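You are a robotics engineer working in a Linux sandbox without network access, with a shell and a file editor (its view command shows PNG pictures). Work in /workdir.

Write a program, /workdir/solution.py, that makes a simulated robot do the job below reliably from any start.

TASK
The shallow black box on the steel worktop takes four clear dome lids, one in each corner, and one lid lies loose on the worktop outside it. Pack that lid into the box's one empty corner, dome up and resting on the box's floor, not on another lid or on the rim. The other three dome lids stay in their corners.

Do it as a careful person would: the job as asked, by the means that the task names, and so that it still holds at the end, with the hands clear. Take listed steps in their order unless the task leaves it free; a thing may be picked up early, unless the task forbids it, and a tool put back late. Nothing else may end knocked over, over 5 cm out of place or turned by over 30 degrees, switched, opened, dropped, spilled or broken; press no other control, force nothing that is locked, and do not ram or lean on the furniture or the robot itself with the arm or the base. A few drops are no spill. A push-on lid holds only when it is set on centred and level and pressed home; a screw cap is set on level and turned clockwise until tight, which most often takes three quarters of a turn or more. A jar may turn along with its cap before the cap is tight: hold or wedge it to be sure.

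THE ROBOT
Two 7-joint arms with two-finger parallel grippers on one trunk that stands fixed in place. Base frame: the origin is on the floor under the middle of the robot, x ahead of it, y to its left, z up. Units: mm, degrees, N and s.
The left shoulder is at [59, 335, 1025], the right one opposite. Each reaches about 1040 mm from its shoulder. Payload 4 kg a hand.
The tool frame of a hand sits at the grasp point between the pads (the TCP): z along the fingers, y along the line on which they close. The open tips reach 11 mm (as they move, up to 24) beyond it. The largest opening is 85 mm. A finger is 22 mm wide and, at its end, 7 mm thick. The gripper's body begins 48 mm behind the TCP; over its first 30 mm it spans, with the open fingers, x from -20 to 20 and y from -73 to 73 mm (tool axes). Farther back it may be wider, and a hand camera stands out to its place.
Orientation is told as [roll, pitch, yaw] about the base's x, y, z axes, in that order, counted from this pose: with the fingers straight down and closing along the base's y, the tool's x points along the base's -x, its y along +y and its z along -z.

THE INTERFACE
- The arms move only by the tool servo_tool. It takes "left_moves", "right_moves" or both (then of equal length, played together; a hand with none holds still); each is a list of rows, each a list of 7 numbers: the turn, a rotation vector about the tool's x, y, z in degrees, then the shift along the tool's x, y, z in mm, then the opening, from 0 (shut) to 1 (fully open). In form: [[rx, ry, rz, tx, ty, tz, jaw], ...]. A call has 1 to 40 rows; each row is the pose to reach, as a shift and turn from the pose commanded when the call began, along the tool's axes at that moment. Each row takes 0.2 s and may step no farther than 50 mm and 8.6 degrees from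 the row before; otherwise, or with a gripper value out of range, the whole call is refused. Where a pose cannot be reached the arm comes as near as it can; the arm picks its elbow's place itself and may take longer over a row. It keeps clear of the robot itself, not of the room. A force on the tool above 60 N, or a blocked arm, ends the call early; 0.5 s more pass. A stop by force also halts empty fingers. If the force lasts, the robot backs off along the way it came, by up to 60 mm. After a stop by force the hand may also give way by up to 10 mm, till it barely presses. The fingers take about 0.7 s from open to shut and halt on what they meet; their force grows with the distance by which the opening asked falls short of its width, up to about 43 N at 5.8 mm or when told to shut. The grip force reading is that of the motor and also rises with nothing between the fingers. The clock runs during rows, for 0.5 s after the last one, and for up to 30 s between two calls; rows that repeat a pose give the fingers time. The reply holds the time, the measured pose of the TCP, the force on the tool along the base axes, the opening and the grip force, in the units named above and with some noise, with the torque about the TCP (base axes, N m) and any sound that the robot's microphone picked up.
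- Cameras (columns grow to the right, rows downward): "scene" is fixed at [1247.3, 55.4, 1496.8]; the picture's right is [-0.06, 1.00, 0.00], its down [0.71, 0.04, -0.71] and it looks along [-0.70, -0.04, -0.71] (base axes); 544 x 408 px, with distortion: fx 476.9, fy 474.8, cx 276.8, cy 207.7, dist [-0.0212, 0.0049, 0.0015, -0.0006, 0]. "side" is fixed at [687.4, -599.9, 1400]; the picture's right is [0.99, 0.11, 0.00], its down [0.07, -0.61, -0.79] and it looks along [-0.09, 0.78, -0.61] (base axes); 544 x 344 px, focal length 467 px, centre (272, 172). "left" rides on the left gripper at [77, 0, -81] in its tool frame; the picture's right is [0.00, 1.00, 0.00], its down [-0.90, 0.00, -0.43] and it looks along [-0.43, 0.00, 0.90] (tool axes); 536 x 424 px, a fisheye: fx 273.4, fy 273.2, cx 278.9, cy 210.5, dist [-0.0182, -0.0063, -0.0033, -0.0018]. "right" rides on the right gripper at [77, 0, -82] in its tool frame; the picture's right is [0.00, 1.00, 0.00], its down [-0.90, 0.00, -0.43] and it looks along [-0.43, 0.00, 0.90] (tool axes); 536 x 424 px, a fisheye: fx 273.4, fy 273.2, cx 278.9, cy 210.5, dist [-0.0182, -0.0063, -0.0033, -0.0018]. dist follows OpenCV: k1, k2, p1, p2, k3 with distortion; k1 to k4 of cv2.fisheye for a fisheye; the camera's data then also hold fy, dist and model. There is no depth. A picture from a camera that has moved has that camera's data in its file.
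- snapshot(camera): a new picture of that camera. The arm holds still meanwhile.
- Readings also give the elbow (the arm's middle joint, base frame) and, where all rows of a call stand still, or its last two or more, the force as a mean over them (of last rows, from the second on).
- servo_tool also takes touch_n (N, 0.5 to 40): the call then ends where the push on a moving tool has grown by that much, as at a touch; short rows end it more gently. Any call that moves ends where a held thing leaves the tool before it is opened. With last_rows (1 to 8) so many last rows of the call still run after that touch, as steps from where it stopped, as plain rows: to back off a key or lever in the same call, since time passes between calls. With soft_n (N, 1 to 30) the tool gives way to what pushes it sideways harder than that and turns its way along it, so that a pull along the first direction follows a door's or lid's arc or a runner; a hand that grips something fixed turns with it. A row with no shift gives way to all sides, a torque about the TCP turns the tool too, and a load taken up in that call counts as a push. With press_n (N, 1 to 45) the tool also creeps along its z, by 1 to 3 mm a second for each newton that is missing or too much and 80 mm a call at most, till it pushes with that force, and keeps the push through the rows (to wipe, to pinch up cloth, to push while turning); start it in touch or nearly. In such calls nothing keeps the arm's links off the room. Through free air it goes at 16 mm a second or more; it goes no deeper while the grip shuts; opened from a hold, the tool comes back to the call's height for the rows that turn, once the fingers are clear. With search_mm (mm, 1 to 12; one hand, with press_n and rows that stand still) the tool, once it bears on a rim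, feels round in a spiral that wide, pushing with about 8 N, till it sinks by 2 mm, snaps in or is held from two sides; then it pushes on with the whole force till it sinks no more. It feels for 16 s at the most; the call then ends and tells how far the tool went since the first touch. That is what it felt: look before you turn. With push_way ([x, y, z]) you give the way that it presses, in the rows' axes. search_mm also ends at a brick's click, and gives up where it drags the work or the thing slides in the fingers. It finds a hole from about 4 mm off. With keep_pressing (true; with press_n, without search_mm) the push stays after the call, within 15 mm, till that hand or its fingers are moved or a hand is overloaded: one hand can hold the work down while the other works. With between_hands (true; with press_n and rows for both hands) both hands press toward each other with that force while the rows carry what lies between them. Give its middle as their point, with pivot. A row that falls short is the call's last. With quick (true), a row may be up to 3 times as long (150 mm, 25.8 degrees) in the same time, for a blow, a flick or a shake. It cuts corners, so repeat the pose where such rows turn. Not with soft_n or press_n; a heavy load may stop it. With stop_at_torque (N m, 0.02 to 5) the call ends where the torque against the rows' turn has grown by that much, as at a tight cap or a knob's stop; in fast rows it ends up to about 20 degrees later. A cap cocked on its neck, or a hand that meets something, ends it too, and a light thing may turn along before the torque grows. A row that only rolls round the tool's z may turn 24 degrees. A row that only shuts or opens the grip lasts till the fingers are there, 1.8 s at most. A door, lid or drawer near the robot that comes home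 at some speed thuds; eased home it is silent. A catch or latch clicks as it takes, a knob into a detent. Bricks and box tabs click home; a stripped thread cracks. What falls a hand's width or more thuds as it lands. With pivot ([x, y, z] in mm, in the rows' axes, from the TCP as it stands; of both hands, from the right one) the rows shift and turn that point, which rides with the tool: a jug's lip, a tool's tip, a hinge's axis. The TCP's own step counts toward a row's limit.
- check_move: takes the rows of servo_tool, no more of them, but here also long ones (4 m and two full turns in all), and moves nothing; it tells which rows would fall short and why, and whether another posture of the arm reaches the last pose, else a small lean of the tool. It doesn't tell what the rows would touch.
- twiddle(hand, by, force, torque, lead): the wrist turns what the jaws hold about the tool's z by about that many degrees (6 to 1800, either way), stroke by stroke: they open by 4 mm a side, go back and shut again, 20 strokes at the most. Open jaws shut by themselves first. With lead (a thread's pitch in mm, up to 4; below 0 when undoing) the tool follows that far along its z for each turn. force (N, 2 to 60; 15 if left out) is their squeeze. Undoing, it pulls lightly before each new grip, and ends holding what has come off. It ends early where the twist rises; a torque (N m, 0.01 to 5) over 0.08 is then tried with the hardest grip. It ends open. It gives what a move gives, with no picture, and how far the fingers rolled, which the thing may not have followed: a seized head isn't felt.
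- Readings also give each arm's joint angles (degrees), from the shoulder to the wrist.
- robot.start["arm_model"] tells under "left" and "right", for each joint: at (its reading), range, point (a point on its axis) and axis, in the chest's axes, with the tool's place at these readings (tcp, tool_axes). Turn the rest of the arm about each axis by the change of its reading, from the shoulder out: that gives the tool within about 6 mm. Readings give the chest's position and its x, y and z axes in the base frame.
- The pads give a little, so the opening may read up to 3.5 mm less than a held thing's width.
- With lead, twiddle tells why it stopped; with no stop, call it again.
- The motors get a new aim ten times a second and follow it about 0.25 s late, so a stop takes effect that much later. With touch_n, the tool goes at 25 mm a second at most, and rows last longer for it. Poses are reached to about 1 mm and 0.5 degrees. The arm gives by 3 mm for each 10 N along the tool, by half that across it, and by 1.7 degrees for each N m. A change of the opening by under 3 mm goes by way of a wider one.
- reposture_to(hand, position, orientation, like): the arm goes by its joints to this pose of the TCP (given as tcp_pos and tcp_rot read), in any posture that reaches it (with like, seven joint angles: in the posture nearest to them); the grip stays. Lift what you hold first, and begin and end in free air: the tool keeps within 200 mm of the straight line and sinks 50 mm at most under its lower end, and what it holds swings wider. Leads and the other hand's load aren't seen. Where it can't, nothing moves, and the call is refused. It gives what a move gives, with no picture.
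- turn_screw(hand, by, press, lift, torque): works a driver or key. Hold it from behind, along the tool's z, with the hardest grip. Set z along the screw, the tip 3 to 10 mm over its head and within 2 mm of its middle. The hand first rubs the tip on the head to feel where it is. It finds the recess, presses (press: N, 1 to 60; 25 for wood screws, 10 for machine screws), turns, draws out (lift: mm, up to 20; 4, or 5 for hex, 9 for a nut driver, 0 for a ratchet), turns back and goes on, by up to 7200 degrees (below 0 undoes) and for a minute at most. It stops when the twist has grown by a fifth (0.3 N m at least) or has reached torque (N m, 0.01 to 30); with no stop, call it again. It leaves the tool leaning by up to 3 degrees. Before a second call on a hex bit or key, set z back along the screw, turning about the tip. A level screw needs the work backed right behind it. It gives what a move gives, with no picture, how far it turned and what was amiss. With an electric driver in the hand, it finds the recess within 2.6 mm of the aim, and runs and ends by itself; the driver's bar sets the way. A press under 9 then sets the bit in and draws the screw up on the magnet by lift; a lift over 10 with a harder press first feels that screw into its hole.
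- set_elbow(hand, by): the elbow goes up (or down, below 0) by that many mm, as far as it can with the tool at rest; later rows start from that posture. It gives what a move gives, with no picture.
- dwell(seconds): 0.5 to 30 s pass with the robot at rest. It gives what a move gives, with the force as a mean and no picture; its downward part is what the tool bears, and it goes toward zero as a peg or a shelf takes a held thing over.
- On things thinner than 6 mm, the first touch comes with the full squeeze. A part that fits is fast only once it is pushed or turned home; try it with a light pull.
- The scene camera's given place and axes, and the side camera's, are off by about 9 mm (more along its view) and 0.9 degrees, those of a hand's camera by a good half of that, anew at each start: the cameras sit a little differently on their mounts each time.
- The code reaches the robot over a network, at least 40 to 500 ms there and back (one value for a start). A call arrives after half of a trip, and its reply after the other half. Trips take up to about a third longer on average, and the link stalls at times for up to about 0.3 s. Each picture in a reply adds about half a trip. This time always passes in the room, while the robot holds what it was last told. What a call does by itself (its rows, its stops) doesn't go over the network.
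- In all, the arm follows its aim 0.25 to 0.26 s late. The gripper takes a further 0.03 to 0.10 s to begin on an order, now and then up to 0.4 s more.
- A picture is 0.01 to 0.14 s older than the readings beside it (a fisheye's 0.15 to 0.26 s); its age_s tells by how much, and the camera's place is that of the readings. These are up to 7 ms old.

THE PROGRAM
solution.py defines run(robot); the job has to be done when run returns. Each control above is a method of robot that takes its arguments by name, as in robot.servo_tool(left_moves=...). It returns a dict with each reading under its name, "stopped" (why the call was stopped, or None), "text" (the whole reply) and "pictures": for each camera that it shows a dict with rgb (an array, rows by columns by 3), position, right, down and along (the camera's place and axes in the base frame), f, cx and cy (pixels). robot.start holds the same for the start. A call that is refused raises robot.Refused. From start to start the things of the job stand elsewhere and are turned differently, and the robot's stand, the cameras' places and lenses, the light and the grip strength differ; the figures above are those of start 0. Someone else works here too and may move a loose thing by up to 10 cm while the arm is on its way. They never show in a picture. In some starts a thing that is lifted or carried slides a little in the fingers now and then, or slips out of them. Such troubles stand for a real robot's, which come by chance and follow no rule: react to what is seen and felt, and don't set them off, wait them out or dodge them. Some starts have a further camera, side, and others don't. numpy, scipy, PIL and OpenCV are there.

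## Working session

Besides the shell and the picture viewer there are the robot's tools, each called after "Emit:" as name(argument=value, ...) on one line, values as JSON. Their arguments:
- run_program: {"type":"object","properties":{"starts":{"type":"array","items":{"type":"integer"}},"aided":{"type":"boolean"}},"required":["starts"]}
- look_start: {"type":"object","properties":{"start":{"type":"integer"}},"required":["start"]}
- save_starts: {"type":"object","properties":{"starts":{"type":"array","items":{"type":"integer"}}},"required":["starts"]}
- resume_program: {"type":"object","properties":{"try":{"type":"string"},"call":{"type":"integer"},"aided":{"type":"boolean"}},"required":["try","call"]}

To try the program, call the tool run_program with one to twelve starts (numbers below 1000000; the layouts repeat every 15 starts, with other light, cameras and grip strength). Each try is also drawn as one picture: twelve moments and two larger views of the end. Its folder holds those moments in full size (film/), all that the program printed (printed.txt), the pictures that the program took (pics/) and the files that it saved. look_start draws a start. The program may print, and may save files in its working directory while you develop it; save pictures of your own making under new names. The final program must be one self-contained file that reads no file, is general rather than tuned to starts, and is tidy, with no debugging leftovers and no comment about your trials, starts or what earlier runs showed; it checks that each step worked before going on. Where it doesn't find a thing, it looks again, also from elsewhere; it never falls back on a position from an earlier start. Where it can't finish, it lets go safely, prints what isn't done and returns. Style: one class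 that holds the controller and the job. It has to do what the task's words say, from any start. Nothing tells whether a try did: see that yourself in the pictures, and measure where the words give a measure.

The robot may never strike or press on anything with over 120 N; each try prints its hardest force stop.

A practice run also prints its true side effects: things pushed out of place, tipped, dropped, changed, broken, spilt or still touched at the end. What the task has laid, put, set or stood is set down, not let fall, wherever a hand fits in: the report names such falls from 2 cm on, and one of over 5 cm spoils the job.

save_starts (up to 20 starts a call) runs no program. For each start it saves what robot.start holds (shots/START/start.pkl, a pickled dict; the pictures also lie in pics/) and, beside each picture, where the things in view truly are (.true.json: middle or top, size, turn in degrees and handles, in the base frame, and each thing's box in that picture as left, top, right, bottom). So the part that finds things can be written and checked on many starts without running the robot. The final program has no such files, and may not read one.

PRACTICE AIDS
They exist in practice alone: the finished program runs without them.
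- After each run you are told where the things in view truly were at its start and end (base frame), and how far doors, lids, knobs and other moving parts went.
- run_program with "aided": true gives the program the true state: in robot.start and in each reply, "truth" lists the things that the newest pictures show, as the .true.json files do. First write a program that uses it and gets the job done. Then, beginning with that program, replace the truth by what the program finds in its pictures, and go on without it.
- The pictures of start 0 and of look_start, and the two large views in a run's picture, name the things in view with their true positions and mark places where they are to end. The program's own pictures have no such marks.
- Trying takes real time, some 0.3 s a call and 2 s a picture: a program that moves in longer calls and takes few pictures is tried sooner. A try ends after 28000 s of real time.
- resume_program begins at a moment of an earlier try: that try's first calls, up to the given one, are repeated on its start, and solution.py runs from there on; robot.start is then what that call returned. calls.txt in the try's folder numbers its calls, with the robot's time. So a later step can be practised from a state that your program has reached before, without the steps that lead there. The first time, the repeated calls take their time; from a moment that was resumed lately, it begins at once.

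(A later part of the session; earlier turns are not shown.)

```bash
cd /workdir; ls; ls dev; wc dev/core.py; sed -n 1,400p dev/core.py
```

```text
dev
pics
runs
shots
solution.py
start0
trace.txt
viz
allscenes.png
cal1.py
cal2.py
cal3.py
core.py
core_v1.py
core_v2.py
core_v3.py
core_v4.py
core_v5.py
core_v6.py
core_v7.py
core_v8.py
data.py
e1.py
e2.py
e3.py
harness.py
lib.py
mkset.py
mounts.pkl
mounts2.pkl
offline.py
pairs.pkl
pairs2.pkl
prof.py
q1.py
q10.py
q11.py
q12.py
q13.py
q14.py
q15.py
q16.py
q17.py
q18.py
q19.py
q2.py
q20.py
q21.py
q22.py
q23.py
q24.py
q25.py
q26.py
q27.py
q28.py
q3.pkl
q3.py
q4.py
q5.pkl
q5.py
q6.py
q7.py
q8.py
q8.txt
q9.py
s1.py
s2.py
s3.py
s4.py
set
t.sh
t1.py
t2.py
t3.py
t4.py
t5.py
t6.py
v.png
vis.py
vs.py
x_1.py
x_2.py
x_3.py
x_base.py
x_cross.py
x_drop.py
x_fall.py
x_flip.py
x_flipbox.py
x_grip.py
x_loop.py
x_peek.py
x_rate.py
x_rep.py
x_stage.py
x_turnlog.py
x_why.py
 1199  7153 61883 dev/core.py
"""Pack the loose dome lid into the empty corner of the black box.

The lid's skirt is wider than the open gripper, so the fingers hold the dome a little above it.
The worktop lies beyond the reach of an upright hand, so the hand leans, with its camera on top.
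Units are mm and degrees; places are in the base frame unless said otherwise.
"""
from itertools import pairwise, product
from types import SimpleNamespace

import cv2
import numpy as np
from scipy.ndimage import gaussian_filter, map_coordinates
from scipy.optimize import least_squares
from scipy.signal import fftconvolve
from scipy.spatial.transform import Rotation

HANDS = ("left", "right")
SIDE = {"left": 1.0, "right": -1.0}
UP = np.array([0.0, 0.0, 1.0])
FINGERS_DOWN = np.diag([-1.0, 1.0, -1.0])    # the tool's axes at roll, pitch and yaw 0

WORKTOP_Z = 800.0
WORK_AREA = ((620.0, 1050.0), (-700.0, 700.0))
BOX_HALF = np.array([115.0, 105.0])
BOX_HEIGHT = 36.0
BOX_SHEET = 3.0                              # thickness of the walls and the floor
CORNERS = np.array([[55.0, 50.0], [-55.0, 50.0], [-55.0, -50.0], [55.0, -50.0]])
LID_RADIUS = 44.5
LID_HEIGHT = 44.0
HOLE_RADIUS = 12.0
DOME_RADIUS = 41.3                           # the dome is part of a sphere ...
DOME_CENTRE = 3.5                            # ... with its centre this far above the lid's foot

FULL_OPENING = 85.0
PAD_CORNER = np.array([-11.0, 0.0, 11.0])    # lowest point of the leaning fingers, tool frame
# One half of the hand as blocks in the tool frame: x span, y span (from the pad's face), z span.
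HAND_BLOCKS = (((-11, 11), (0, 8), (-27, 11)),
               ((-7, 7), (8, 14), (-30, 3)),
               ((-20, 20), (0, 14), (-48, -29)),
               ((-14, 14), (14, 31), (-48, -33)),
               ((-20, 20), (-42, 31), (-78, -48)),
               ((-38, 38), (-42, -4), (-150, -78)))
ARM_SLACK = 17.0                             # how far short of stretched out the arm stays
REST_POSTURE = [65, 20, 100, 105, -40, 55, 50]   # joint angles with room to turn either way
LEANS = range(30, 61, 3)
GRIP_HEIGHTS = (11, 14, 17, 20)              # fingertips above the lid's foot
GRIP_OPENING = 57.0                          # narrow enough to catch a dome that slides
HOVER = 75.0                                 # fingertips above the lid's foot before they go down
TRAVEL = 110.0                               # fingertips above the worktop on the way somewhere
CARRY_LOW = 18.0                             # the carried lid above the bare worktop
OVER_RIM = 43.0                              # ... and where it crosses a wall
OVER_LIDS = 53.0                             # ... or the packed lids
NEAR_LID = 73.0                              # closer to a packed lid, it has to pass over it
GATE = 60.0                                  # how far from the box the lid rises to cross its wall
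STRIDE = 28.0                                # over the packed lids, the hold is checked this often
BRUSH = 1.5                                  # a push that is still too weak to shift the box, in N
ASTRAY = 10.0                                # a lid this far off its corner is set right
PINCH_OPENING = 26.0                         # a lid that lies upside down is held by its wall
PINCH_LENGTH = 27.0                          # how much of the wall's length the fingers cover
PINCH_LEANS = (60, 63, 66)
TIPPING_LEAN = 70
TIPPING_ROLL = 147
TIPPING_SWING = 35
SHUT_REACH = np.array([0.0, 0.0, 13.0])      # how much farther nearly shut fingers reach
MAX_ROUNDS = 25
MAX_SETBACKS = 7


class Setback(Exception):
    """A step did not work; the job goes on from a fresh look."""


class Slip(Setback):
    """The lid slid in the fingers or out of them."""


class LidPacker:
    """Controller and job: find the box and the lid, carry the lid over, check the result."""

    def __init__(self, robot):
        self.robot = robot
        self.state = robot.start
        self.jaw = dict.fromkeys(HANDS, 1.0)
        self.arms = {hand: self.measure_arm(hand) for hand in HANDS}
        self.cameras = {hand: self.nominal_camera(hand) for hand in HANDS}
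        self.views = []                      # recent pictures of the worktop
        self.box = None                      # x, y, yaw
        self.packed = {}                     # corner number: foot of the lid that stands there
        self.lid = None                      # foot of the loose lid, where it was last known
        self.lid_axis = UP
        self.first_place = None              # where the loose lid was first found
        self.corner = None                   # number of the empty corner
        self.grip = None                     # how the lid is held, while it is
        self.failed_grips = []
        self.setbacks = 0

    # ------------------------------------------------------------------ geometry

    @staticmethod
    def spin(angle):
        """Rotation about the vertical."""
        return Rotation.from_euler("z", angle, degrees=True).as_matrix()

    @staticmethod
    def leaning(heading, lean):
        """Tool axes with level fingers that point along the heading, lean degrees off straight down."""
        ahead = np.array([np.cos(np.radians(heading)), np.sin(np.radians(heading)), 0.0])
        sin, cos = np.sin(np.radians(lean)), np.cos(np.radians(lean))
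        x, z = ahead * cos + UP * sin, ahead * sin - UP * cos
        return np.column_stack([x, np.cross(z, x), z])

    @staticmethod
    def level_grid(spans, height, cell):
        xs, ys = (np.arange(low, high + 0.1, cell) for low, high in spans)
        return np.stack(np.meshgrid(xs, ys, [height], indexing="ij"), -1)[:, :, 0]

    @staticmethod
    def hand_points(opening, blocks=HAND_BLOCKS):
        """Points all over the hand's blocks, in the tool frame."""
        points = []
        for spans in blocks:
            ticks = [np.linspace(low, high, 2 + (high - low) // 12) for low, high in spans]
            points += product(*ticks)
        half = np.array(points) + [0, opening / 2, 0]
        return np.vstack([half, half * [1, -1, 1]])

    def from_box(self, local, box=None):
        x, y, yaw = self.box if box is None else box
        return np.asarray(local) @ self.spin(yaw).T + [x, y, WORKTOP_Z]

    def to_box(self, points):
        x, y, yaw = self.box
        return (np.asarray(points) - [x, y, WORKTOP_Z]) @ self.spin(yaw)

    def beyond_box(self, points):
        """Level distance from the box's outline; negative inside it."""
        over = np.abs(self.to_box(points)[..., :2]) - BOX_HALF
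        return np.linalg.norm(np.maximum(over, 0), axis=-1) + np.minimum(over.max(-1), 0)

    def corner_place(self, corner):
        return self.from_box([*CORNERS[corner], BOX_SHEET])

    def nearest_wall(self, point):
        """The outward normal of the box's wall that is nearest to a point, and the way out to it."""
        local = self.to_box(point)
        axis = np.argmax(np.abs(local[:2]) - BOX_HALF)
        return np.sign(local[axis]) * self.spin(self.box[2])[:, axis], BOX_HALF[axis] - abs(local[axis])

    def beside_box(self, point):
        """The place on the worktop, well clear of the box, straight out from a point."""
        outward, way = self.nearest_wall(point)
        return np.append((point + (way + GATE + 15) * outward)[:2], WORKTOP_Z)

    def from_lids(self, points):
        """Level distance from the middle of the nearest packed lid."""
        apart = [np.linalg.norm((points - foot)[..., :2], axis=-1) for foot in self.packed.values()]
        return np.min(apart, axis=0)

    def ground(self, points):
        """Height of what lies under the points: worktop, box or packed lids."""
        beyond = self.beyond_box(points)
        box = np.select([beyond > 0.7, beyond > -BOX_SHEET - 0.7], [0.0, BOX_HEIGHT], BOX_SHEET)
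        apart = self.from_lids(points).clip(HOLE_RADIUS, DOME_RADIUS)
        domes = BOX_SHEET + DOME_CENTRE + np.sqrt(DOME_RADIUS ** 2 - apart ** 2)
        return WORKTOP_Z + np.where(apart < DOME_RADIUS, np.maximum(box, domes), box)

    def clearance(self, points):
        """Least distance of the points from the box's walls and the packed lids."""
        sideways = np.abs(self.beyond_box(points) + BOX_SHEET / 2) - BOX_SHEET / 2
        room = np.maximum(sideways, points[..., 2] - WORKTOP_Z - BOX_HEIGHT)
        for foot in self.packed.values():
            dome = np.linalg.norm(points - foot - DOME_CENTRE * UP, axis=-1) - DOME_RADIUS - 1
            room = np.minimum(room, dome)
        return room.min(-1)

    # ------------------------------------------------------------------ arms

    def measure_arm(self, hand):
        model = self.state["arm_model"][hand]
        shoulder, elbow, wrist = (np.array(model["point"][joint]) for joint in (1, 3, 5))
        return SimpleNamespace(
            shoulder=self.state["chest position"] + shoulder @ np.array(self.state["chest axes"]),
            reach=np.linalg.norm(elbow - shoulder) + np.linalg.norm(wrist - elbow) - ARM_SLACK,
            hand_length=np.linalg.norm(model["tcp"] - wrist),
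            roll_sense=np.sign(np.dot(model["axis"][6], model["tool_axes"][2])))

    def pose(self, hand):
        turn = Rotation.from_euler("xyz", self.state[hand + "_tcp_rot"], degrees=True).as_matrix()
        return np.array(self.state[hand + "_tcp_pos"], float), turn @ FINGERS_DOWN

    def opening(self, hand):
        return self.state[hand + "_opening"]

    def bearing(self, hand, point):
        """Heading from the shoulder to a point."""
        dx, dy = (np.asarray(point) - self.arms[hand].shoulder)[:2]
        return np.degrees(np.arctan2(dy, dx))

    def spare_reach(self, hand, tcp, axes):
        arm = self.arms[hand]
        return arm.reach - np.linalg.norm(tcp - axes[:, 2] * arm.hand_length - arm.shoulder)

    def servo(self, rows, **options):
        """Play rows of turn and shift, for one hand or both, at the present jaw setting."""
        moves = {hand + "_moves": [[*map(float, row), float(self.jaw[hand])] for row in rows[hand]]
                 for hand in rows}
        self.state = self.robot.servo_tool(**moves, **options)
        return self.state["stopped"]

    def row_to(self, hand, position, axes):
        """The turn and shift, in the tool's present axes, that lead to a pose."""
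        here, now = self.pose(hand)
        turn = Rotation.from_matrix(now.T @ axes).as_rotvec(degrees=True)
        return np.r_[turn, now.T @ (position - here)]

    def glide(self, goals, step=35.0, **options):
        """Move hands straight to their (position, axes), easing in and out; tells why it stopped."""
        ends = {hand: self.row_to(hand, *goal) for hand, goal in goals.items()}
        turn, shift = np.linalg.norm(np.reshape(list(ends.values()), (-1, 2, 3)), axis=2).max(0)
        count = int(np.clip(1.3 * max(turn / 6.0, shift / step) + 1, 2, 39))
        time = np.minimum(np.arange(1, count + 2) / count, 1.0)
        share = time - 0.3 * np.sin(2 * np.pi * time) / (2 * np.pi)
        return self.servo({hand: np.outer(share, row) for hand, row in ends.items()}, **options)

    def go(self, goals, within=4.0, step=35.0):
        """Move through free air and make sure that the hands got there."""
        for _ in range(3):
            stopped = self.glide(goals, step)
            self.check_hold()
            if stopped:
                raise Setback("a move was stopped: " + stopped)
            miss = max(np.linalg.norm(self.pose(hand)[0] - goal[0]) for hand, goal in goals.items())
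            if miss < within:
                return
        if miss > 2 * within:
            raise Setback(f"a hand fell {miss:.0f} mm short")

    def feel_down(self, hand, position, axes, force=3.0, step=5.0):
        """Move slowly to a pose; True if the hand met something on the way."""
        return self.glide({hand: (position, axes)}, step, touch_n=force) is not None

    def set_opening(self, hand, opening):
        self.jaw[hand] = float(np.clip(opening / FULL_OPENING, 0.0, 1.0))
        self.servo({hand: np.zeros((2, 6))})

    def rise(self, hand, height):
        """Go straight up till the fingertips are at least this far above the worktop."""
        for _ in range(3):
            position, axes = self.pose(hand)
            missing = WORKTOP_Z + height - (position + axes @ PAD_CORNER)[2]
            if missing < 5 or not self.glide({hand: (position + missing * UP, axes)}, step=15.0):
                return

    def roomy_roll(self, hand):
        """The way round the tool's z, 1 or -1, in which the last joint has more room."""
        return -np.copysign(1, self.state[hand + "_joint angles"][6]) * self.arms[hand].roll_sense

    def turn_cameras_up(self):
        roll = np.outer(np.arange(1, 10) / 9, [0, 0, 180, 0, 0, 0])
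        self.servo({hand: roll * self.roomy_roll(hand) for hand in HANDS})

    def rest_pose(self, hand):
        return np.array([520.0, 400.0 * SIDE[hand], WORKTOP_Z + 280]), self.leaning(0, 30)

    def ease_arm(self, hand):
        """Reset an arm that is bent backward, near the end of a joint, or has its camera below."""
        angles, now = np.array(self.state[hand + "_joint angles"]), self.pose(hand)[1]
        if angles[1::2].min() > -2 and np.abs(angles).max() < 150 and now[2, 0] > -0.2:
            return
        position, axes = self.rest_pose(hand)
        self.rise(hand, 150)
        self.glide({hand: (position, now)})
        turn = Rotation.from_matrix(axes @ FINGERS_DOWN).as_euler("xyz", degrees=True)
        self.state = self.robot.reposture_to(hand=hand, position=position.tolist(),
                                             orientation=turn.tolist(), like=REST_POSTURE)

    def make_ready(self, hand):
        """Let the other hand make way, and see that this one can move freely."""
        other = HANDS[1 - HANDS.index(hand)]
        if np.linalg.norm(self.pose(other)[0] - self.rest_pose(other)[0]) > 20:
            self.rise(other, 150)
            self.go({other: self.rest_pose(other)}, within=15)
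        self.ease_arm(hand)

    # ------------------------------------------------------------------ cameras

    @staticmethod
    def make_view(picture):
        grey = cv2.GaussianBlur(picture["rgb"].mean(2).astype(np.float32), (0, 0), 0.7)
        return SimpleNamespace(
            grey=grey, position=np.array(picture["position"]),
            axes=np.array([picture["right"], picture["down"], picture["along"]]),
            focal=np.array([picture["f"], picture["fy"]]),
            centre=np.array([picture["cx"], picture["cy"]]), dist=picture["dist"])

    @staticmethod
    def remounted(view, mount):
        """The view with its camera shifted (mount[:3]) and turned (mount[3:]) in its own axes."""
        turn = Rotation.from_rotvec(mount[3:], degrees=True).as_matrix()
        return SimpleNamespace(**{**vars(view), "position": view.position + mount[:3] @ view.axes,
                                  "axes": turn @ view.axes})

    @staticmethod
    def project(view, points):
        """Pixels of points in a fisheye view."""
        local = (points - view.position) @ view.axes.T
        off_axis = np.hypot(local[..., 0], local[..., 1]) + 1e-9
        angle = np.arctan2(off_axis, local[..., 2])
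        bent = angle * np.polyval([*view.dist[3::-1], 1.0], np.minimum(angle, 1.4) ** 2)
        return local[..., :2] * (bent / off_axis)[..., None] * view.focal + view.centre

    @staticmethod
    def sample(image, pixels):
        return map_coordinates(image, [pixels[..., 1], pixels[..., 0]], order=1, cval=np.nan)

    def shade(self, view, points):
        """Log brightness at points; NaN where the picture does not show them."""
        return self.sample(view.shade, self.project(view, points))

    def image_normals(self, view, points, outward, along):
        """Pixels of points on edges, and the unit normals of these edges in the picture."""
        pixels = self.project(view, points)
        normal = self.project(view, points + 0.5 * outward) - pixels
        tangent = self.project(view, points + 0.5 * along) - pixels
        tangent /= np.linalg.norm(tangent, axis=1, keepdims=True)
        normal -= tangent * np.sum(normal * tangent, 1, keepdims=True)
        return pixels, normal / np.linalg.norm(normal, axis=1, keepdims=True)

    def across(self, view, points, pixels, normals):
        """How far the points lie from these pixels of a view, along the normals."""
        return np.sum((self.project(view, points) - pixels) * normals, 1)

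    def find_edges(self, image, pixels, normals, reach):
        """Steepest dark-to-bright step within reach along each normal: its pixel and its size."""
        steps = np.arange(-reach - 3, reach + 3.01, 0.25)
        profile = self.sample(image, pixels[:, None] + steps[:, None] * normals[:, None])
        rise = np.nan_to_num(profile[:, 16:-8] - profile[:, 8:-16], nan=-1.0)
        best, rows = rise.argmax(1), np.arange(len(pixels))
        light = profile[rows[:, None], best[:, None] + np.arange(2, 23)] ** 1.5
        weight = np.nan_to_num(np.diff(light)).clip(0) + 1e-9
        offset = steps[12:-12][best] + weight @ np.linspace(-2.375, 2.375, 20) / weight.sum(1)
        size = np.where(np.isnan(light).any(1), 0.0, rise[rows, best])
        return pixels + offset[:, None] * normals, size

    def nominal_camera(self, hand):
        """The hand's camera as told, in the tool frame, with no mount correction yet."""
        tcp, axes = self.pose(hand)
        view = self.make_view(self.state["pictures"][hand])
        view.position, view.axes = (view.position - tcp) @ axes, view.axes @ axes
        view.mount = np.zeros(6)
        return view

    def calibrate(self, hand, grey):
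        """Fit the camera's mount to the outline of the open pads.

        The brightest value of each pixel so far shows the dark pads against the lightest ground.
        """
        camera = self.cameras[hand]
        camera.grey = np.maximum(camera.grey, grey)
        edges = (((6.7, 42.4, 9.6), (-4.0, 42.4, 9.6), (0, -1, 0), 7),
                 ((-9.75, 42.4, 4.5), (-9.75, 42.4, -22), (0, -1, 0), 8),
                 ((9.75, 44.0, 9.6), (9.75, 48.0, 9.6), (0, 0, 1), 4))
        points, outward, along = [], [], []
        for (first, last, normal, count), side in product(edges, (1, -1)):
            line = np.linspace(first, last, count) * [1, side, 1]
            points += list(line)
            outward += [np.multiply(normal, [1, side, 1])] * count
            along += [line[1] - line[0]] * count
        points, outward, along = np.array(points), np.array(outward), np.array(along)
        pixels, normals = self.image_normals(camera, points, outward, along)

        shifts = np.array(list(product(np.arange(-15, 15.1, 1.25), np.arange(-15, 15.1, 1.25),
                                       np.arange(-22, 22.1, 2.0))))
        pixels = self.project(camera, points - (shifts @ camera.axes)[:, None])
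        shade = np.log(camera.grey + 8)
        contrast = self.sample(shade, pixels + 2.5 * normals) - self.sample(shade, pixels - 2.5 * normals)
        mount = np.r_[shifts[np.nan_to_num(contrast).clip(-0.5, 1.0).mean(1).argmax()], 0, 0, 0]
        for reach in (4, 2, 1.5):
            pixels = self.project(self.remounted(camera, mount), points)
            found, size = self.find_edges(camera.grey, pixels, normals, reach)

            def misfit(trial):
                error = self.across(self.remounted(camera, trial), points, found, normals)
                return np.r_[error[size > 8] / 0.3, trial[:3] / 5.0, trial[3:] / 0.15]
            mount = least_squares(misfit, mount, loss="soft_l1").x
        camera.mount = mount

    def hidden_pixels(self, camera, opening):
        """Mask of the hand itself and of the dark border of the fisheye."""
        mask = np.ones(camera.grey.shape, np.uint8)
        cv2.circle(mask, np.round(camera.centre).astype(int).tolist(), int(camera.focal[0]), 0, -1)
        for spans, side in product(HAND_BLOCKS[:5], (1, -1)):
            block = np.array(list(product(*(np.linspace(*span, 4) for span in spans))))
            pixels = self.project(camera, (block + [0, opening / 2, 0]) * [1, side, 1])
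            cv2.fillConvexPoly(mask, cv2.convexHull(np.round(pixels).astype(np.int32)), 1)
        return cv2.dilate(mask, np.ones((5, 5), np.uint8)) > 0

    def look(self, hand):
        """Take a picture with a hand's camera, placed by the tool's pose and the fitted mount."""
        view = self.make_view(self.robot.snapshot(camera=hand)["pictures"][hand])
```

```bash
cd /workdir; sed -n 400,800p dev/core.py
```

```text
        view = self.make_view(self.robot.snapshot(camera=hand)["pictures"][hand])
        if self.jaw[hand] == 1.0 and abs(self.opening(hand) - FULL_OPENING - 0.2) < 0.5:
            self.calibrate(hand, view.grey)
        camera = self.remounted(self.cameras[hand], self.cameras[hand].mount)
        tcp, axes = self.pose(hand)
        view.position, view.axes = tcp + axes @ camera.position, camera.axes @ axes.T
        view.grey = np.where(self.hidden_pixels(camera, self.opening(hand)), np.nan, view.grey)
        return self.developed(view)

    @staticmethod
    def developed(view):
        """Add the log brightness, the level of black, and the edges' doubled angles."""
        view.shade = np.log(view.grey + 8)
        view.black = np.nanpercentile(view.shade, 75) - 0.9
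        down, right = np.nan_to_num(np.gradient(view.shade))
        slope = right + 1j * down
        view.grain = gaussian_filter((slope / (np.abs(slope) + 0.012)) ** 2, 1.2)
        return view

    def look_at(self, spot, height, aside=0.0):
        """Hover over a spot on the worktop, leaning as little as the reach allows, and look."""
        hand = "left" if spot[1] > 0 else "right"
        heading = self.bearing(hand, spot)
        for back, lean in product((0.35, 0.7, 1.2), range(32, 58, 3)):
            axes = self.leaning(heading, lean)
            position = self.spin(heading) @ [-back * height, aside, height] + [*spot[:2], WORKTOP_Z]
            if self.spare_reach(hand, position, axes) > 5:
                break
        self.make_ready(hand)
        self.rise(hand, TRAVEL)
        self.go({hand: (position, axes)}, within=15)
        return self.look(hand)

    # ------------------------------------------------------------------ seeing the box

    def box_outline(self, view, box):
        """Points of the box's outline in a view (box frame), their outward and edge directions."""
        eye = (view.position - [box[0], box[1], WORKTOP_Z]) @ self.spin(box[2])
        points, outward, along = [], [], []
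        for axis, side in product((0, 1), (1, -1)):
            normal, tangent = np.eye(3)[axis] * side, np.eye(3)[1 - axis]
            height = 0.0 if side * eye[axis] > BOX_HALF[axis] else BOX_HEIGHT
            for share in np.linspace(-0.92, 0.92, 24):
                points.append((normal + share * tangent) * [*BOX_HALF, 0] + height * UP)
                outward.append(normal)
                along.append(tangent)
        return np.array(points), np.array(outward), np.array(along)

    def fit_box(self, view, box, reaches=(14, 8, 4, 3)):
        """Fit the box to its outline; gives the pose and the share of the outline that agrees."""
        start = fit = np.r_[box, 0.0]        # the fourth value takes up the error in range
        for reach in reaches:
            points, outward, along = self.box_outline(view, fit[:3])
            turn = self.spin(fit[2]).T

            def placed(trial):
                return self.from_box(points + trial[3] * UP, trial[:3])
            pixels, normals = self.image_normals(view, placed(fit), outward @ turn, along @ turn)
            found, size = self.find_edges(view.grey, pixels, normals, reach)
            strong = size > 0.25 * self.sample(view.grey, found) + 3

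            def error(trial):
                return self.across(view, placed(trial), found, normals)
            fit = least_squares(lambda trial: np.r_[error(trial)[strong] / 0.5, (trial - start) / [20, 20, 20, 1]],
                                fit, loss="cauchy" if reach < 5 else "soft_l1",
                                bounds=([-np.inf] * 3 + [-6], [np.inf] * 3 + [6])).x
        shown = np.isfinite(self.sample(view.grey, pixels))
        agree = strong & (np.abs(error(fit)) < 1.5)
        if min(agree[:48].sum(), agree[48:].sum()) < 7:
            return fit[:3], 0.0
        return fit[:3], agree.sum() / shown.sum()

    def search_box(self, view, yaws):
        """The place and yaw where a dark rectangle on a lighter ground suits the view best."""
        cell = 5.0
        spans = np.add(WORK_AREA, [-170, 170])
        grid = self.level_grid(spans, WORKTOP_Z + 0.7 * BOX_HEIGHT, cell)
        shade = self.shade(view, grid)
        light = np.nan_to_num((shade - np.nanpercentile(shade, 70) + 0.9).clip(-0.35, 0.35))
        patch, guesses = self.level_grid([(-180, 180)] * 2, 0.0, cell), []
        for yaw in yaws:
            outside = (np.abs(patch @ self.spin(yaw))[..., :2] - BOX_HALF).max(-1)
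            inner, outer = (outside > -25) & (outside < -3), (outside > 3) & (outside < 25)
            score = cv2.filter2D(light, -1, outer / outer.sum() - inner / inner.sum())
            guesses.append((score.max(), *grid.reshape(-1, 3)[score.argmax(), :2], yaw))
        return max(guesses)[1:]

    def spot_box(self, view):
        """The box anywhere in a view: its pose, and the share of its outline that agrees."""
        x, y, yaw = self.search_box(view, range(0, 180, 6))
        fits = [self.fit_box(view, (x, y, yaw + turn)) for turn in (0, 90)]
        return max(fits, key=lambda fit: fit[1])

    def follow_box(self, view):
        """Bring the box, with the lids in it, up to date from a view that shows two of its walls."""
        guesses = self.box, self.search_box(view, self.box[2] + np.arange(-30, 31, 5))
        fits = [self.fit_box(view, guess) for guess in guesses]
        box, agreement = max(fits, key=lambda fit: fit[1])
        if agreement > 0.6:
            for corner, foot in self.packed.items():
                self.packed[corner] = self.from_box(self.to_box(foot), box)
            self.box = box

    # ------------------------------------------------------------------ seeing lids

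    @staticmethod
    def dome_outline(view, centres, axes, count):
        """Unit vectors from the domes' centres to their outlines in a view."""
        to_eye = view.position - centres
        distance = np.linalg.norm(to_eye, axis=-1, keepdims=True)
        to_eye = to_eye / distance
        first = np.cross(to_eye, [1.0, 0.0, 0.0])
        first /= np.linalg.norm(first, axis=-1, keepdims=True)
        second = np.cross(to_eye, first)
        angle = np.arange(count)[:, None] * 2 * np.pi / count
        near = (DOME_RADIUS / distance)[..., None]
        spokes = first[..., None, :] * np.cos(angle) + second[..., None, :] * np.sin(angle)
        spokes = spokes * np.sqrt(1 - near ** 2) + to_eye[..., None, :] * near
        spokes -= np.minimum(spokes @ axes[..., None], 0) * axes[..., None, :]
        return spokes / np.linalg.norm(spokes, axis=-1, keepdims=True)

    def dome_score(self, view, feet, axes=UP, count=32):
        """How well a clear dome on each foot explains the view, up to about 1.

        Edges run along its outline, which is darker than the steel or lighter than the black box.
        """
        if len(feet) > 4000:
            halves = (np.array_split(part, 2) for part in np.broadcast_arrays(feet, axes))
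            return np.concatenate([self.dome_score(view, *half) for half in zip(*halves)])
        centres = feet + DOME_CENTRE * axes
        spokes = self.dome_outline(view, centres, axes, count)
        inside, band, outside = (self.shade(view, centres[:, None] + radius * spokes)
                                 for radius in (30.0, 39.0, 47.5))
        dark_band = np.minimum(outside - band, 2 * (inside - band)) / 0.08
        dark_band[np.abs(outside - inside) > 0.45] = 0.0
        light_band = np.minimum((band - outside) / 0.4, (band - inside) / 0.08)
        banded = np.where(outside < view.black, light_band, dark_band).clip(-1, 1)
        pixels = self.project(view, centres[:, None] + (DOME_RADIUS - 0.5) * spokes)
        tangent = np.angle((np.roll(pixels, 1, 1) - np.roll(pixels, -1, 1)) @ [1, 1j])
        aligned = -np.real(self.sample(view.grain, pixels) * np.exp(-2j * tangent))
        fit = (banded + 3 * aligned) / 2.8
        return np.nansum(fit, 1) / np.maximum(np.isfinite(fit).sum(1), 0.7 * count)

    def dome_edges(self, view, foot, axis, reach):
        """The misfit between a dome and the edges near its outline, as a function of its foot."""
        centre = foot + DOME_CENTRE * axis
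        spokes = self.dome_outline(view, centre, axis, 90)
        rim = centre + DOME_RADIUS * spokes
        along = np.roll(spokes, 1, 0) - np.roll(spokes, -1, 0)
        pixels, normals = self.image_normals(view, rim, spokes, along)
        normals[self.shade(view, centre + 47.5 * spokes) < view.black] *= -1
        scale = view.focal[0] / np.linalg.norm(view.position - centre)
        found, size = self.find_edges(view.grey, pixels, normals, max(1.0, np.round(reach * scale)))
        weight = np.where(spokes @ axis > 0.05, 2.0, 0.6) * (size > 2.0)
        return lambda trial: weight * self.across(view, rim + trial - foot, found, normals)

    def fit_dome(self, views, start, axis=UP, height_slack=0.01):
        """Refine a lid's foot on the sharp outer edge of its dome."""
        foot = start
        for reach in (3.0, 2.0, 1.2):
            misfits = [self.dome_edges(view, foot, axis, reach) for view in views]
            misfits.append(lambda trial: (trial - start) / [10, 10, height_slack])
            foot = least_squares(lambda trial: np.concatenate([each(trial) for each in misfits]),
                                 foot, loss="soft_l1").x
        return foot

    def best_dome(self, view, feet, axis=UP):
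        """The likeliest lid on or near any of these feet, and its score."""
        if abs(feet[0, 2] - WORKTOP_Z) < 1:
            feet = feet[self.beyond_box(feet) > LID_RADIUS - 12]
        if not len(feet):
            return None, -np.inf
        best = self.fit_dome([view], feet[self.dome_score(view, feet, axis).argmax()], axis)
        return best, self.dome_score(view, best[None], axis)[0]

    def dome_near(self, view, foot, span, least, axis=UP):
        """The lid within span of a foot, at that height; None if none scores at least so much."""
        spans = np.add.outer(foot[:2], [-span, span])
        feet = self.level_grid(spans, foot[2], 2.0 if span < 30 else 3.0).reshape(-1, 3)
        best, score = self.best_dome(view, feet, axis)
        return best if score > least else None

    def upturned_near(self, views, place, span):
        """The likeliest foot of an upside-down lid near a place, and its score, up to about 1.

        Little shows of such a lid but its skirt, as a thin light ring.
        """
        spans = np.add.outer(place[:2], [-span - 48, span + 48])
        grid = self.level_grid(spans, WORKTOP_Z + LID_HEIGHT - 2, 1.0)
        spokes = self.level_grid([(-48, 48)] * 2, 0.0, 1.0) @ [1, 1j, 0]
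        off = (np.abs(spokes) - DOME_RADIUS + 0.3) / 1.6
        ring = (off ** 2 - 1) * np.exp(-off ** 2 / 2 - 2j * np.angle(spokes))
        scores = 0.0
        for shade in (self.shade(view, grid) for view in views):
            xx, xy, yy = (gaussian_filter(shade, 1.0, order) for order in ((2, 0), (1, 1), (0, 2)))
            bend = np.nan_to_num(xx - yy + 2j * xy)
            scores += fftconvolve(bend / (np.abs(bend) + 3e-4), ring, "valid").real.ravel()
        feet = grid[48:-48, 48:-48].reshape(-1, 3)
        scores[(self.from_lids(feet) < 70) | (np.abs(self.beyond_box(feet)) < 30)] = 0.0
        foot = feet[scores.argmax()]
        foot[2] = WORKTOP_Z + LID_HEIGHT + BOX_SHEET * (self.beyond_box(foot) < 0)
        return foot, 1.7 * scores.max() / len(views) / np.abs(ring).sum()

    def resting_poses(self, place, span, cell=3.0):
        """Feet and axes of a lid at rest all round a place: flat, or leaning on the box or a lid."""
        margin = int(LID_RADIUS / cell) + 1
        spans = np.add.outer(place[:2], np.multiply([-1, 1], span + margin * cell))
        feet = self.level_grid(spans, WORKTOP_Z + TRAVEL, cell)
        ground, axes = self.ground(feet), np.zeros_like(feet)
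        angles = np.radians(np.arange(0, 360, 4))
        skirt = (LID_RADIUS - 2) * np.c_[np.cos(angles), np.sin(angles), 0 * angles]
        for tilt, way in [(0, 0), *product(range(10, 46, 7), range(0, 360, 15))]:
            turn = Rotation.from_rotvec(tilt * self.spin(self.box[2] + way)[:, 0], degrees=True)
            height = np.max([np.roll(ground, -np.round(point[:2] / cell).astype(int), (0, 1))
                             - point[2] for point in turn.apply(skirt)], axis=0)
            lower = height < feet[..., 2] - 0.3
            feet[lower, 2], axes[lower] = height[lower], turn.apply(UP)
        inner = (slice(margin, -margin),) * 2
        return feet[inner].reshape(-1, 3), axes[inner].reshape(-1, 3)

    # ------------------------------------------------------------------ looking for things

    def surveys(self):
        """Pairs of views of the worktop, each from new places."""
        for x, y, height in ((690, 230, 280), (740, 140, 200), (720, 420, 220), (640, 320, 330)):
            for hand in HANDS:
                self.rise(hand, TRAVEL)
            self.go({hand: (np.array([x, y * SIDE[hand], WORKTOP_Z + height]), self.leaning(0, 40))
                     for hand in HANDS}, within=15)
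            self.views = [self.look(hand) for hand in HANDS]
            yield self.views

    def inspect_box(self):
        """Look at the box from above and note which corners hold a lid."""
        if self.box is not None and self.view_box_from_above():
            return
        for views in self.surveys():
            box, agreement = max(map(self.spot_box, views), key=lambda fit: fit[1])
            if agreement > 0.45:
                self.box = box
                if self.view_box_from_above():
                    return
        raise Setback("the box with its three lids was not found")

    def view_box_from_above(self):
        for height, aside in ((220, 0), (200, 70), (260, -70)):
            view = self.look_at(self.box, height, aside)
            box, agreement = self.spot_box(view)
            if agreement > 0.6:
                self.box = box
                feet = [self.packed_lid(view, corner) for corner in range(4)]
                self.packed = {corner: foot for corner, foot in enumerate(feet) if foot is not None}
                if len(self.packed) >= 3:
                    return True
        return False

    def packed_lid(self, view, corner):
        """The foot of the lid that stands dome up on the floor of a corner, or None."""
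        foot = self.dome_near(view, self.corner_place(corner), 33, least=0.65)
        if foot is None or self.beyond_box(foot) > 3.5 - LID_RADIUS:
            return None
        return foot

    def find_loose_lid(self):
        """Find the lid: where it last was, on the open worktop, or else on the box."""
        if self.lid is not None and self.confirm_lid(self.lid):
            return
        if self.try_views(self.views) or any(map(self.try_views, self.surveys())):
            return
        if not self.confirm_lid(self.from_box([0, 0, 0])):
            raise Setback("the loose lid was not found")

    def try_views(self, views):
        """Take a closer look at the likeliest places for the lid in these views."""
        self.views = []
        feet = self.level_grid(WORK_AREA, WORKTOP_Z, 4.0).reshape(-1, 3)
        guesses = sorted((self.best_dome(view, feet) for view in views), key=lambda guess: -guess[1])
        return any(self.confirm_lid(foot) for foot, score in guesses if score > 0.4)

    def lid_in_views(self, views, place):
        """Foot, axis and score of the loose lid, if all these views show it dome up near a place."""
        feet, axes = self.resting_poses(place, 140)
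        scores = sum(self.dome_score(view, feet, axes) for view in views)
        apart = self.from_lids(feet)
        for least in (30, 16):               # clear of the packed lids, or else half over one
            best = np.where(apart > least, scores, -np.inf).argmax()
            axis, raised = axes[best], feet[best, 2] > WORKTOP_Z + BOX_SHEET
            foot = self.fit_dome(views, feet[best], axis, 4.0 if raised else 0.01)
            score = min(self.dome_score(view, foot[None], axis)[0] for view in views)
            if score > 0.5 and self.from_lids(foot) > 16:
                return foot, axis, score
        return None, UP, 0.5

    def confirm_ring(self, foot, score):
        """True if two more views, from other places, show a faint ring where it was seen."""
        views = [self.look_at(foot, 190, aside) for aside in (-70, 70)]
        seen, second_score = self.upturned_near(views, foot, 80)
        return score + second_score > 0.6 and np.linalg.norm(seen - foot) < 6

    def confirm_lid(self, place):
        """Look at a place from two sides; True if both views show the lid in the same pose."""
        views = [self.look_at(place, 170, aside) for aside in (-45, 45)]
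        self.lid, self.lid_axis, dome = self.lid_in_views(views, place)
        if self.first_place is None:
            self.first_place = self.lid
        elif self.beyond_box(place) < 360:   # a lid that has fallen there may have turned over
            foot, ring = self.upturned_near(views, place, 140)
            if ring > max(dome, 0.6) or self.lid is None and self.confirm_ring(foot, ring):
                self.lid, self.lid_axis = foot, -UP
        return self.lid is not None

    # ------------------------------------------------------------------ planning

    def free_place(self):
        """The foot in the empty corner that keeps a good gap to the walls and the other lids."""
        shifts = self.level_grid([(-12, 12)] * 2, 0.0, 0.5).reshape(-1, 3)
        feet = self.corner_place(self.corner) + shifts
        gap = np.minimum(-self.beyond_box(feet) - BOX_SHEET, self.from_lids(feet) - LID_RADIUS)
        return feet[np.argmax(gap.clip(max=LID_RADIUS + 9) - 0.05 * np.linalg.norm(shifts, axis=1))]

    def grip_pose(self, foot, heading, grip):
        """Tool pose that puts the fingers' lowest corners at the grip's height beside a lid."""
        axes = self.leaning(heading, grip.lean)
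        return foot + grip.height * UP - axes @ PAD_CORNER, axes

    def headings(self, grip, foot):
        """The headings from which the grip reaches a lid there and can rise with it."""
        own, headings = 5 * round(self.bearing(grip.hand, foot) / 5), []
        for heading in range(own - 55, own + 56, 5):
            tcp, axes = self.grip_pose(foot, heading, grip)
            if min(self.spare_reach(grip.hand, tcp + lift * UP, axes) for lift in (0, 60)) > 0:
                headings.append(heading)
        return headings

    def best_heading(self, grip, foot, enough, axis=UP):
        """The heading nearest to the arm's own with enough room for the open hand, and its room."""
        points = self.hand_points(FULL_OPENING - 2)
        pads = self.hand_points(FULL_OPENING - 2, HAND_BLOCKS[:1])
        own, options = self.bearing(grip.hand, foot), []
        for heading in self.headings(grip, foot):
            tcp, axes = self.grip_pose(foot, heading, grip)
            over_skirt = ((tcp + pads @ axes.T - foot) @ axis).min() + 4
            options.append((heading, min(self.clearance(tcp + points @ axes.T), over_skirt)))
        return max(options, default=(None, -np.inf),
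                   key=lambda option: min(option[1], enough) - 0.03 * abs(option[0] - own))

    def grip_worth(self, grip, foot, axis=UP):
        """How well a grip suits a lid there: roomy, low on the dome, upright and not yet failed."""
        heading, room = self.best_heading(grip, foot, 7, axis)
        if heading is None:
            return -np.inf
        failures = sum(failed.hand == grip.hand and abs(failed.lean - grip.lean) < 6
                       for failed in self.failed_grips)
        return (min(room, 7) - 0.12 * grip.lean - 0.25 * grip.height - 1.5 * failures
                - 0.03 * abs(heading - self.bearing(grip.hand, foot)))

    def grips_for(self, place):
        """Every grip that can set the lid down at a place, with its worth there."""
        for hand, lean, height in product(HANDS, LEANS, GRIP_HEIGHTS):
            grip = SimpleNamespace(hand=hand, lean=lean, height=height, spot=None)
            grip.worth = self.grip_worth(grip, place)
            if np.isfinite(grip.worth):
                yield grip

    def can_pick(self, grip):
        return self.best_heading(grip, self.lid, 15, self.lid_axis)[1] > 2

    def relay_spot(self, grip):
        """The free place on the worktop, nearest to the lid, from where this grip can go on."""
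        (x, y, _), (box_x, box_y, _) = self.lid, self.box
        spans = (min(x, box_x) - 20, x), (min(y, box_y) - 60, max(y, box_y) + 60)
        spots = self.level_grid(spans, WORKTOP_Z, 10.0).reshape(-1, 3)
        spots = spots[self.beyond_box(spots) > 95]
        for spot in spots[np.linalg.norm(spots - self.lid, axis=1).argsort()]:
            tcp, axes = self.grip_pose(spot, self.bearing(grip.hand, spot), grip)
            if self.spare_reach(grip.hand, tcp + 60 * UP, axes) > 10:
                return spot
        return None

    def plan_relay(self, spot):
        """The best grip that takes the lid to a spot on the worktop, or None."""
        if spot is None or np.linalg.norm(spot - self.lid) < 10:
            return None
        grips = filter(self.can_pick, self.grips_for(spot))
        grip = max(grips, key=lambda grip: grip.worth, default=None)
        if grip is not None:
            grip.spot = spot
        return grip

    def plan_grip(self):
        """Choose hand, lean and grip height: for the corner, or for a spot on the worktop first."""
        leans_outside = self.lid[2] > WORKTOP_Z + 1 and self.beyond_box(self.lid) > 0
        plans = [] if leans_outside else self.grips_for(self.free_place())
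        for plan in sorted(plans, key=lambda grip: -grip.worth - 2.5 * self.can_pick(grip)):
            grip = plan if self.can_pick(plan) else self.plan_relay(self.relay_spot(plan))
            if grip is not None:
                return grip
        grip = self.plan_relay(self.beside_box(self.lid))
        if grip is None:
            raise Setback("no hand reaches both the lid and a place for it")
        return grip
```

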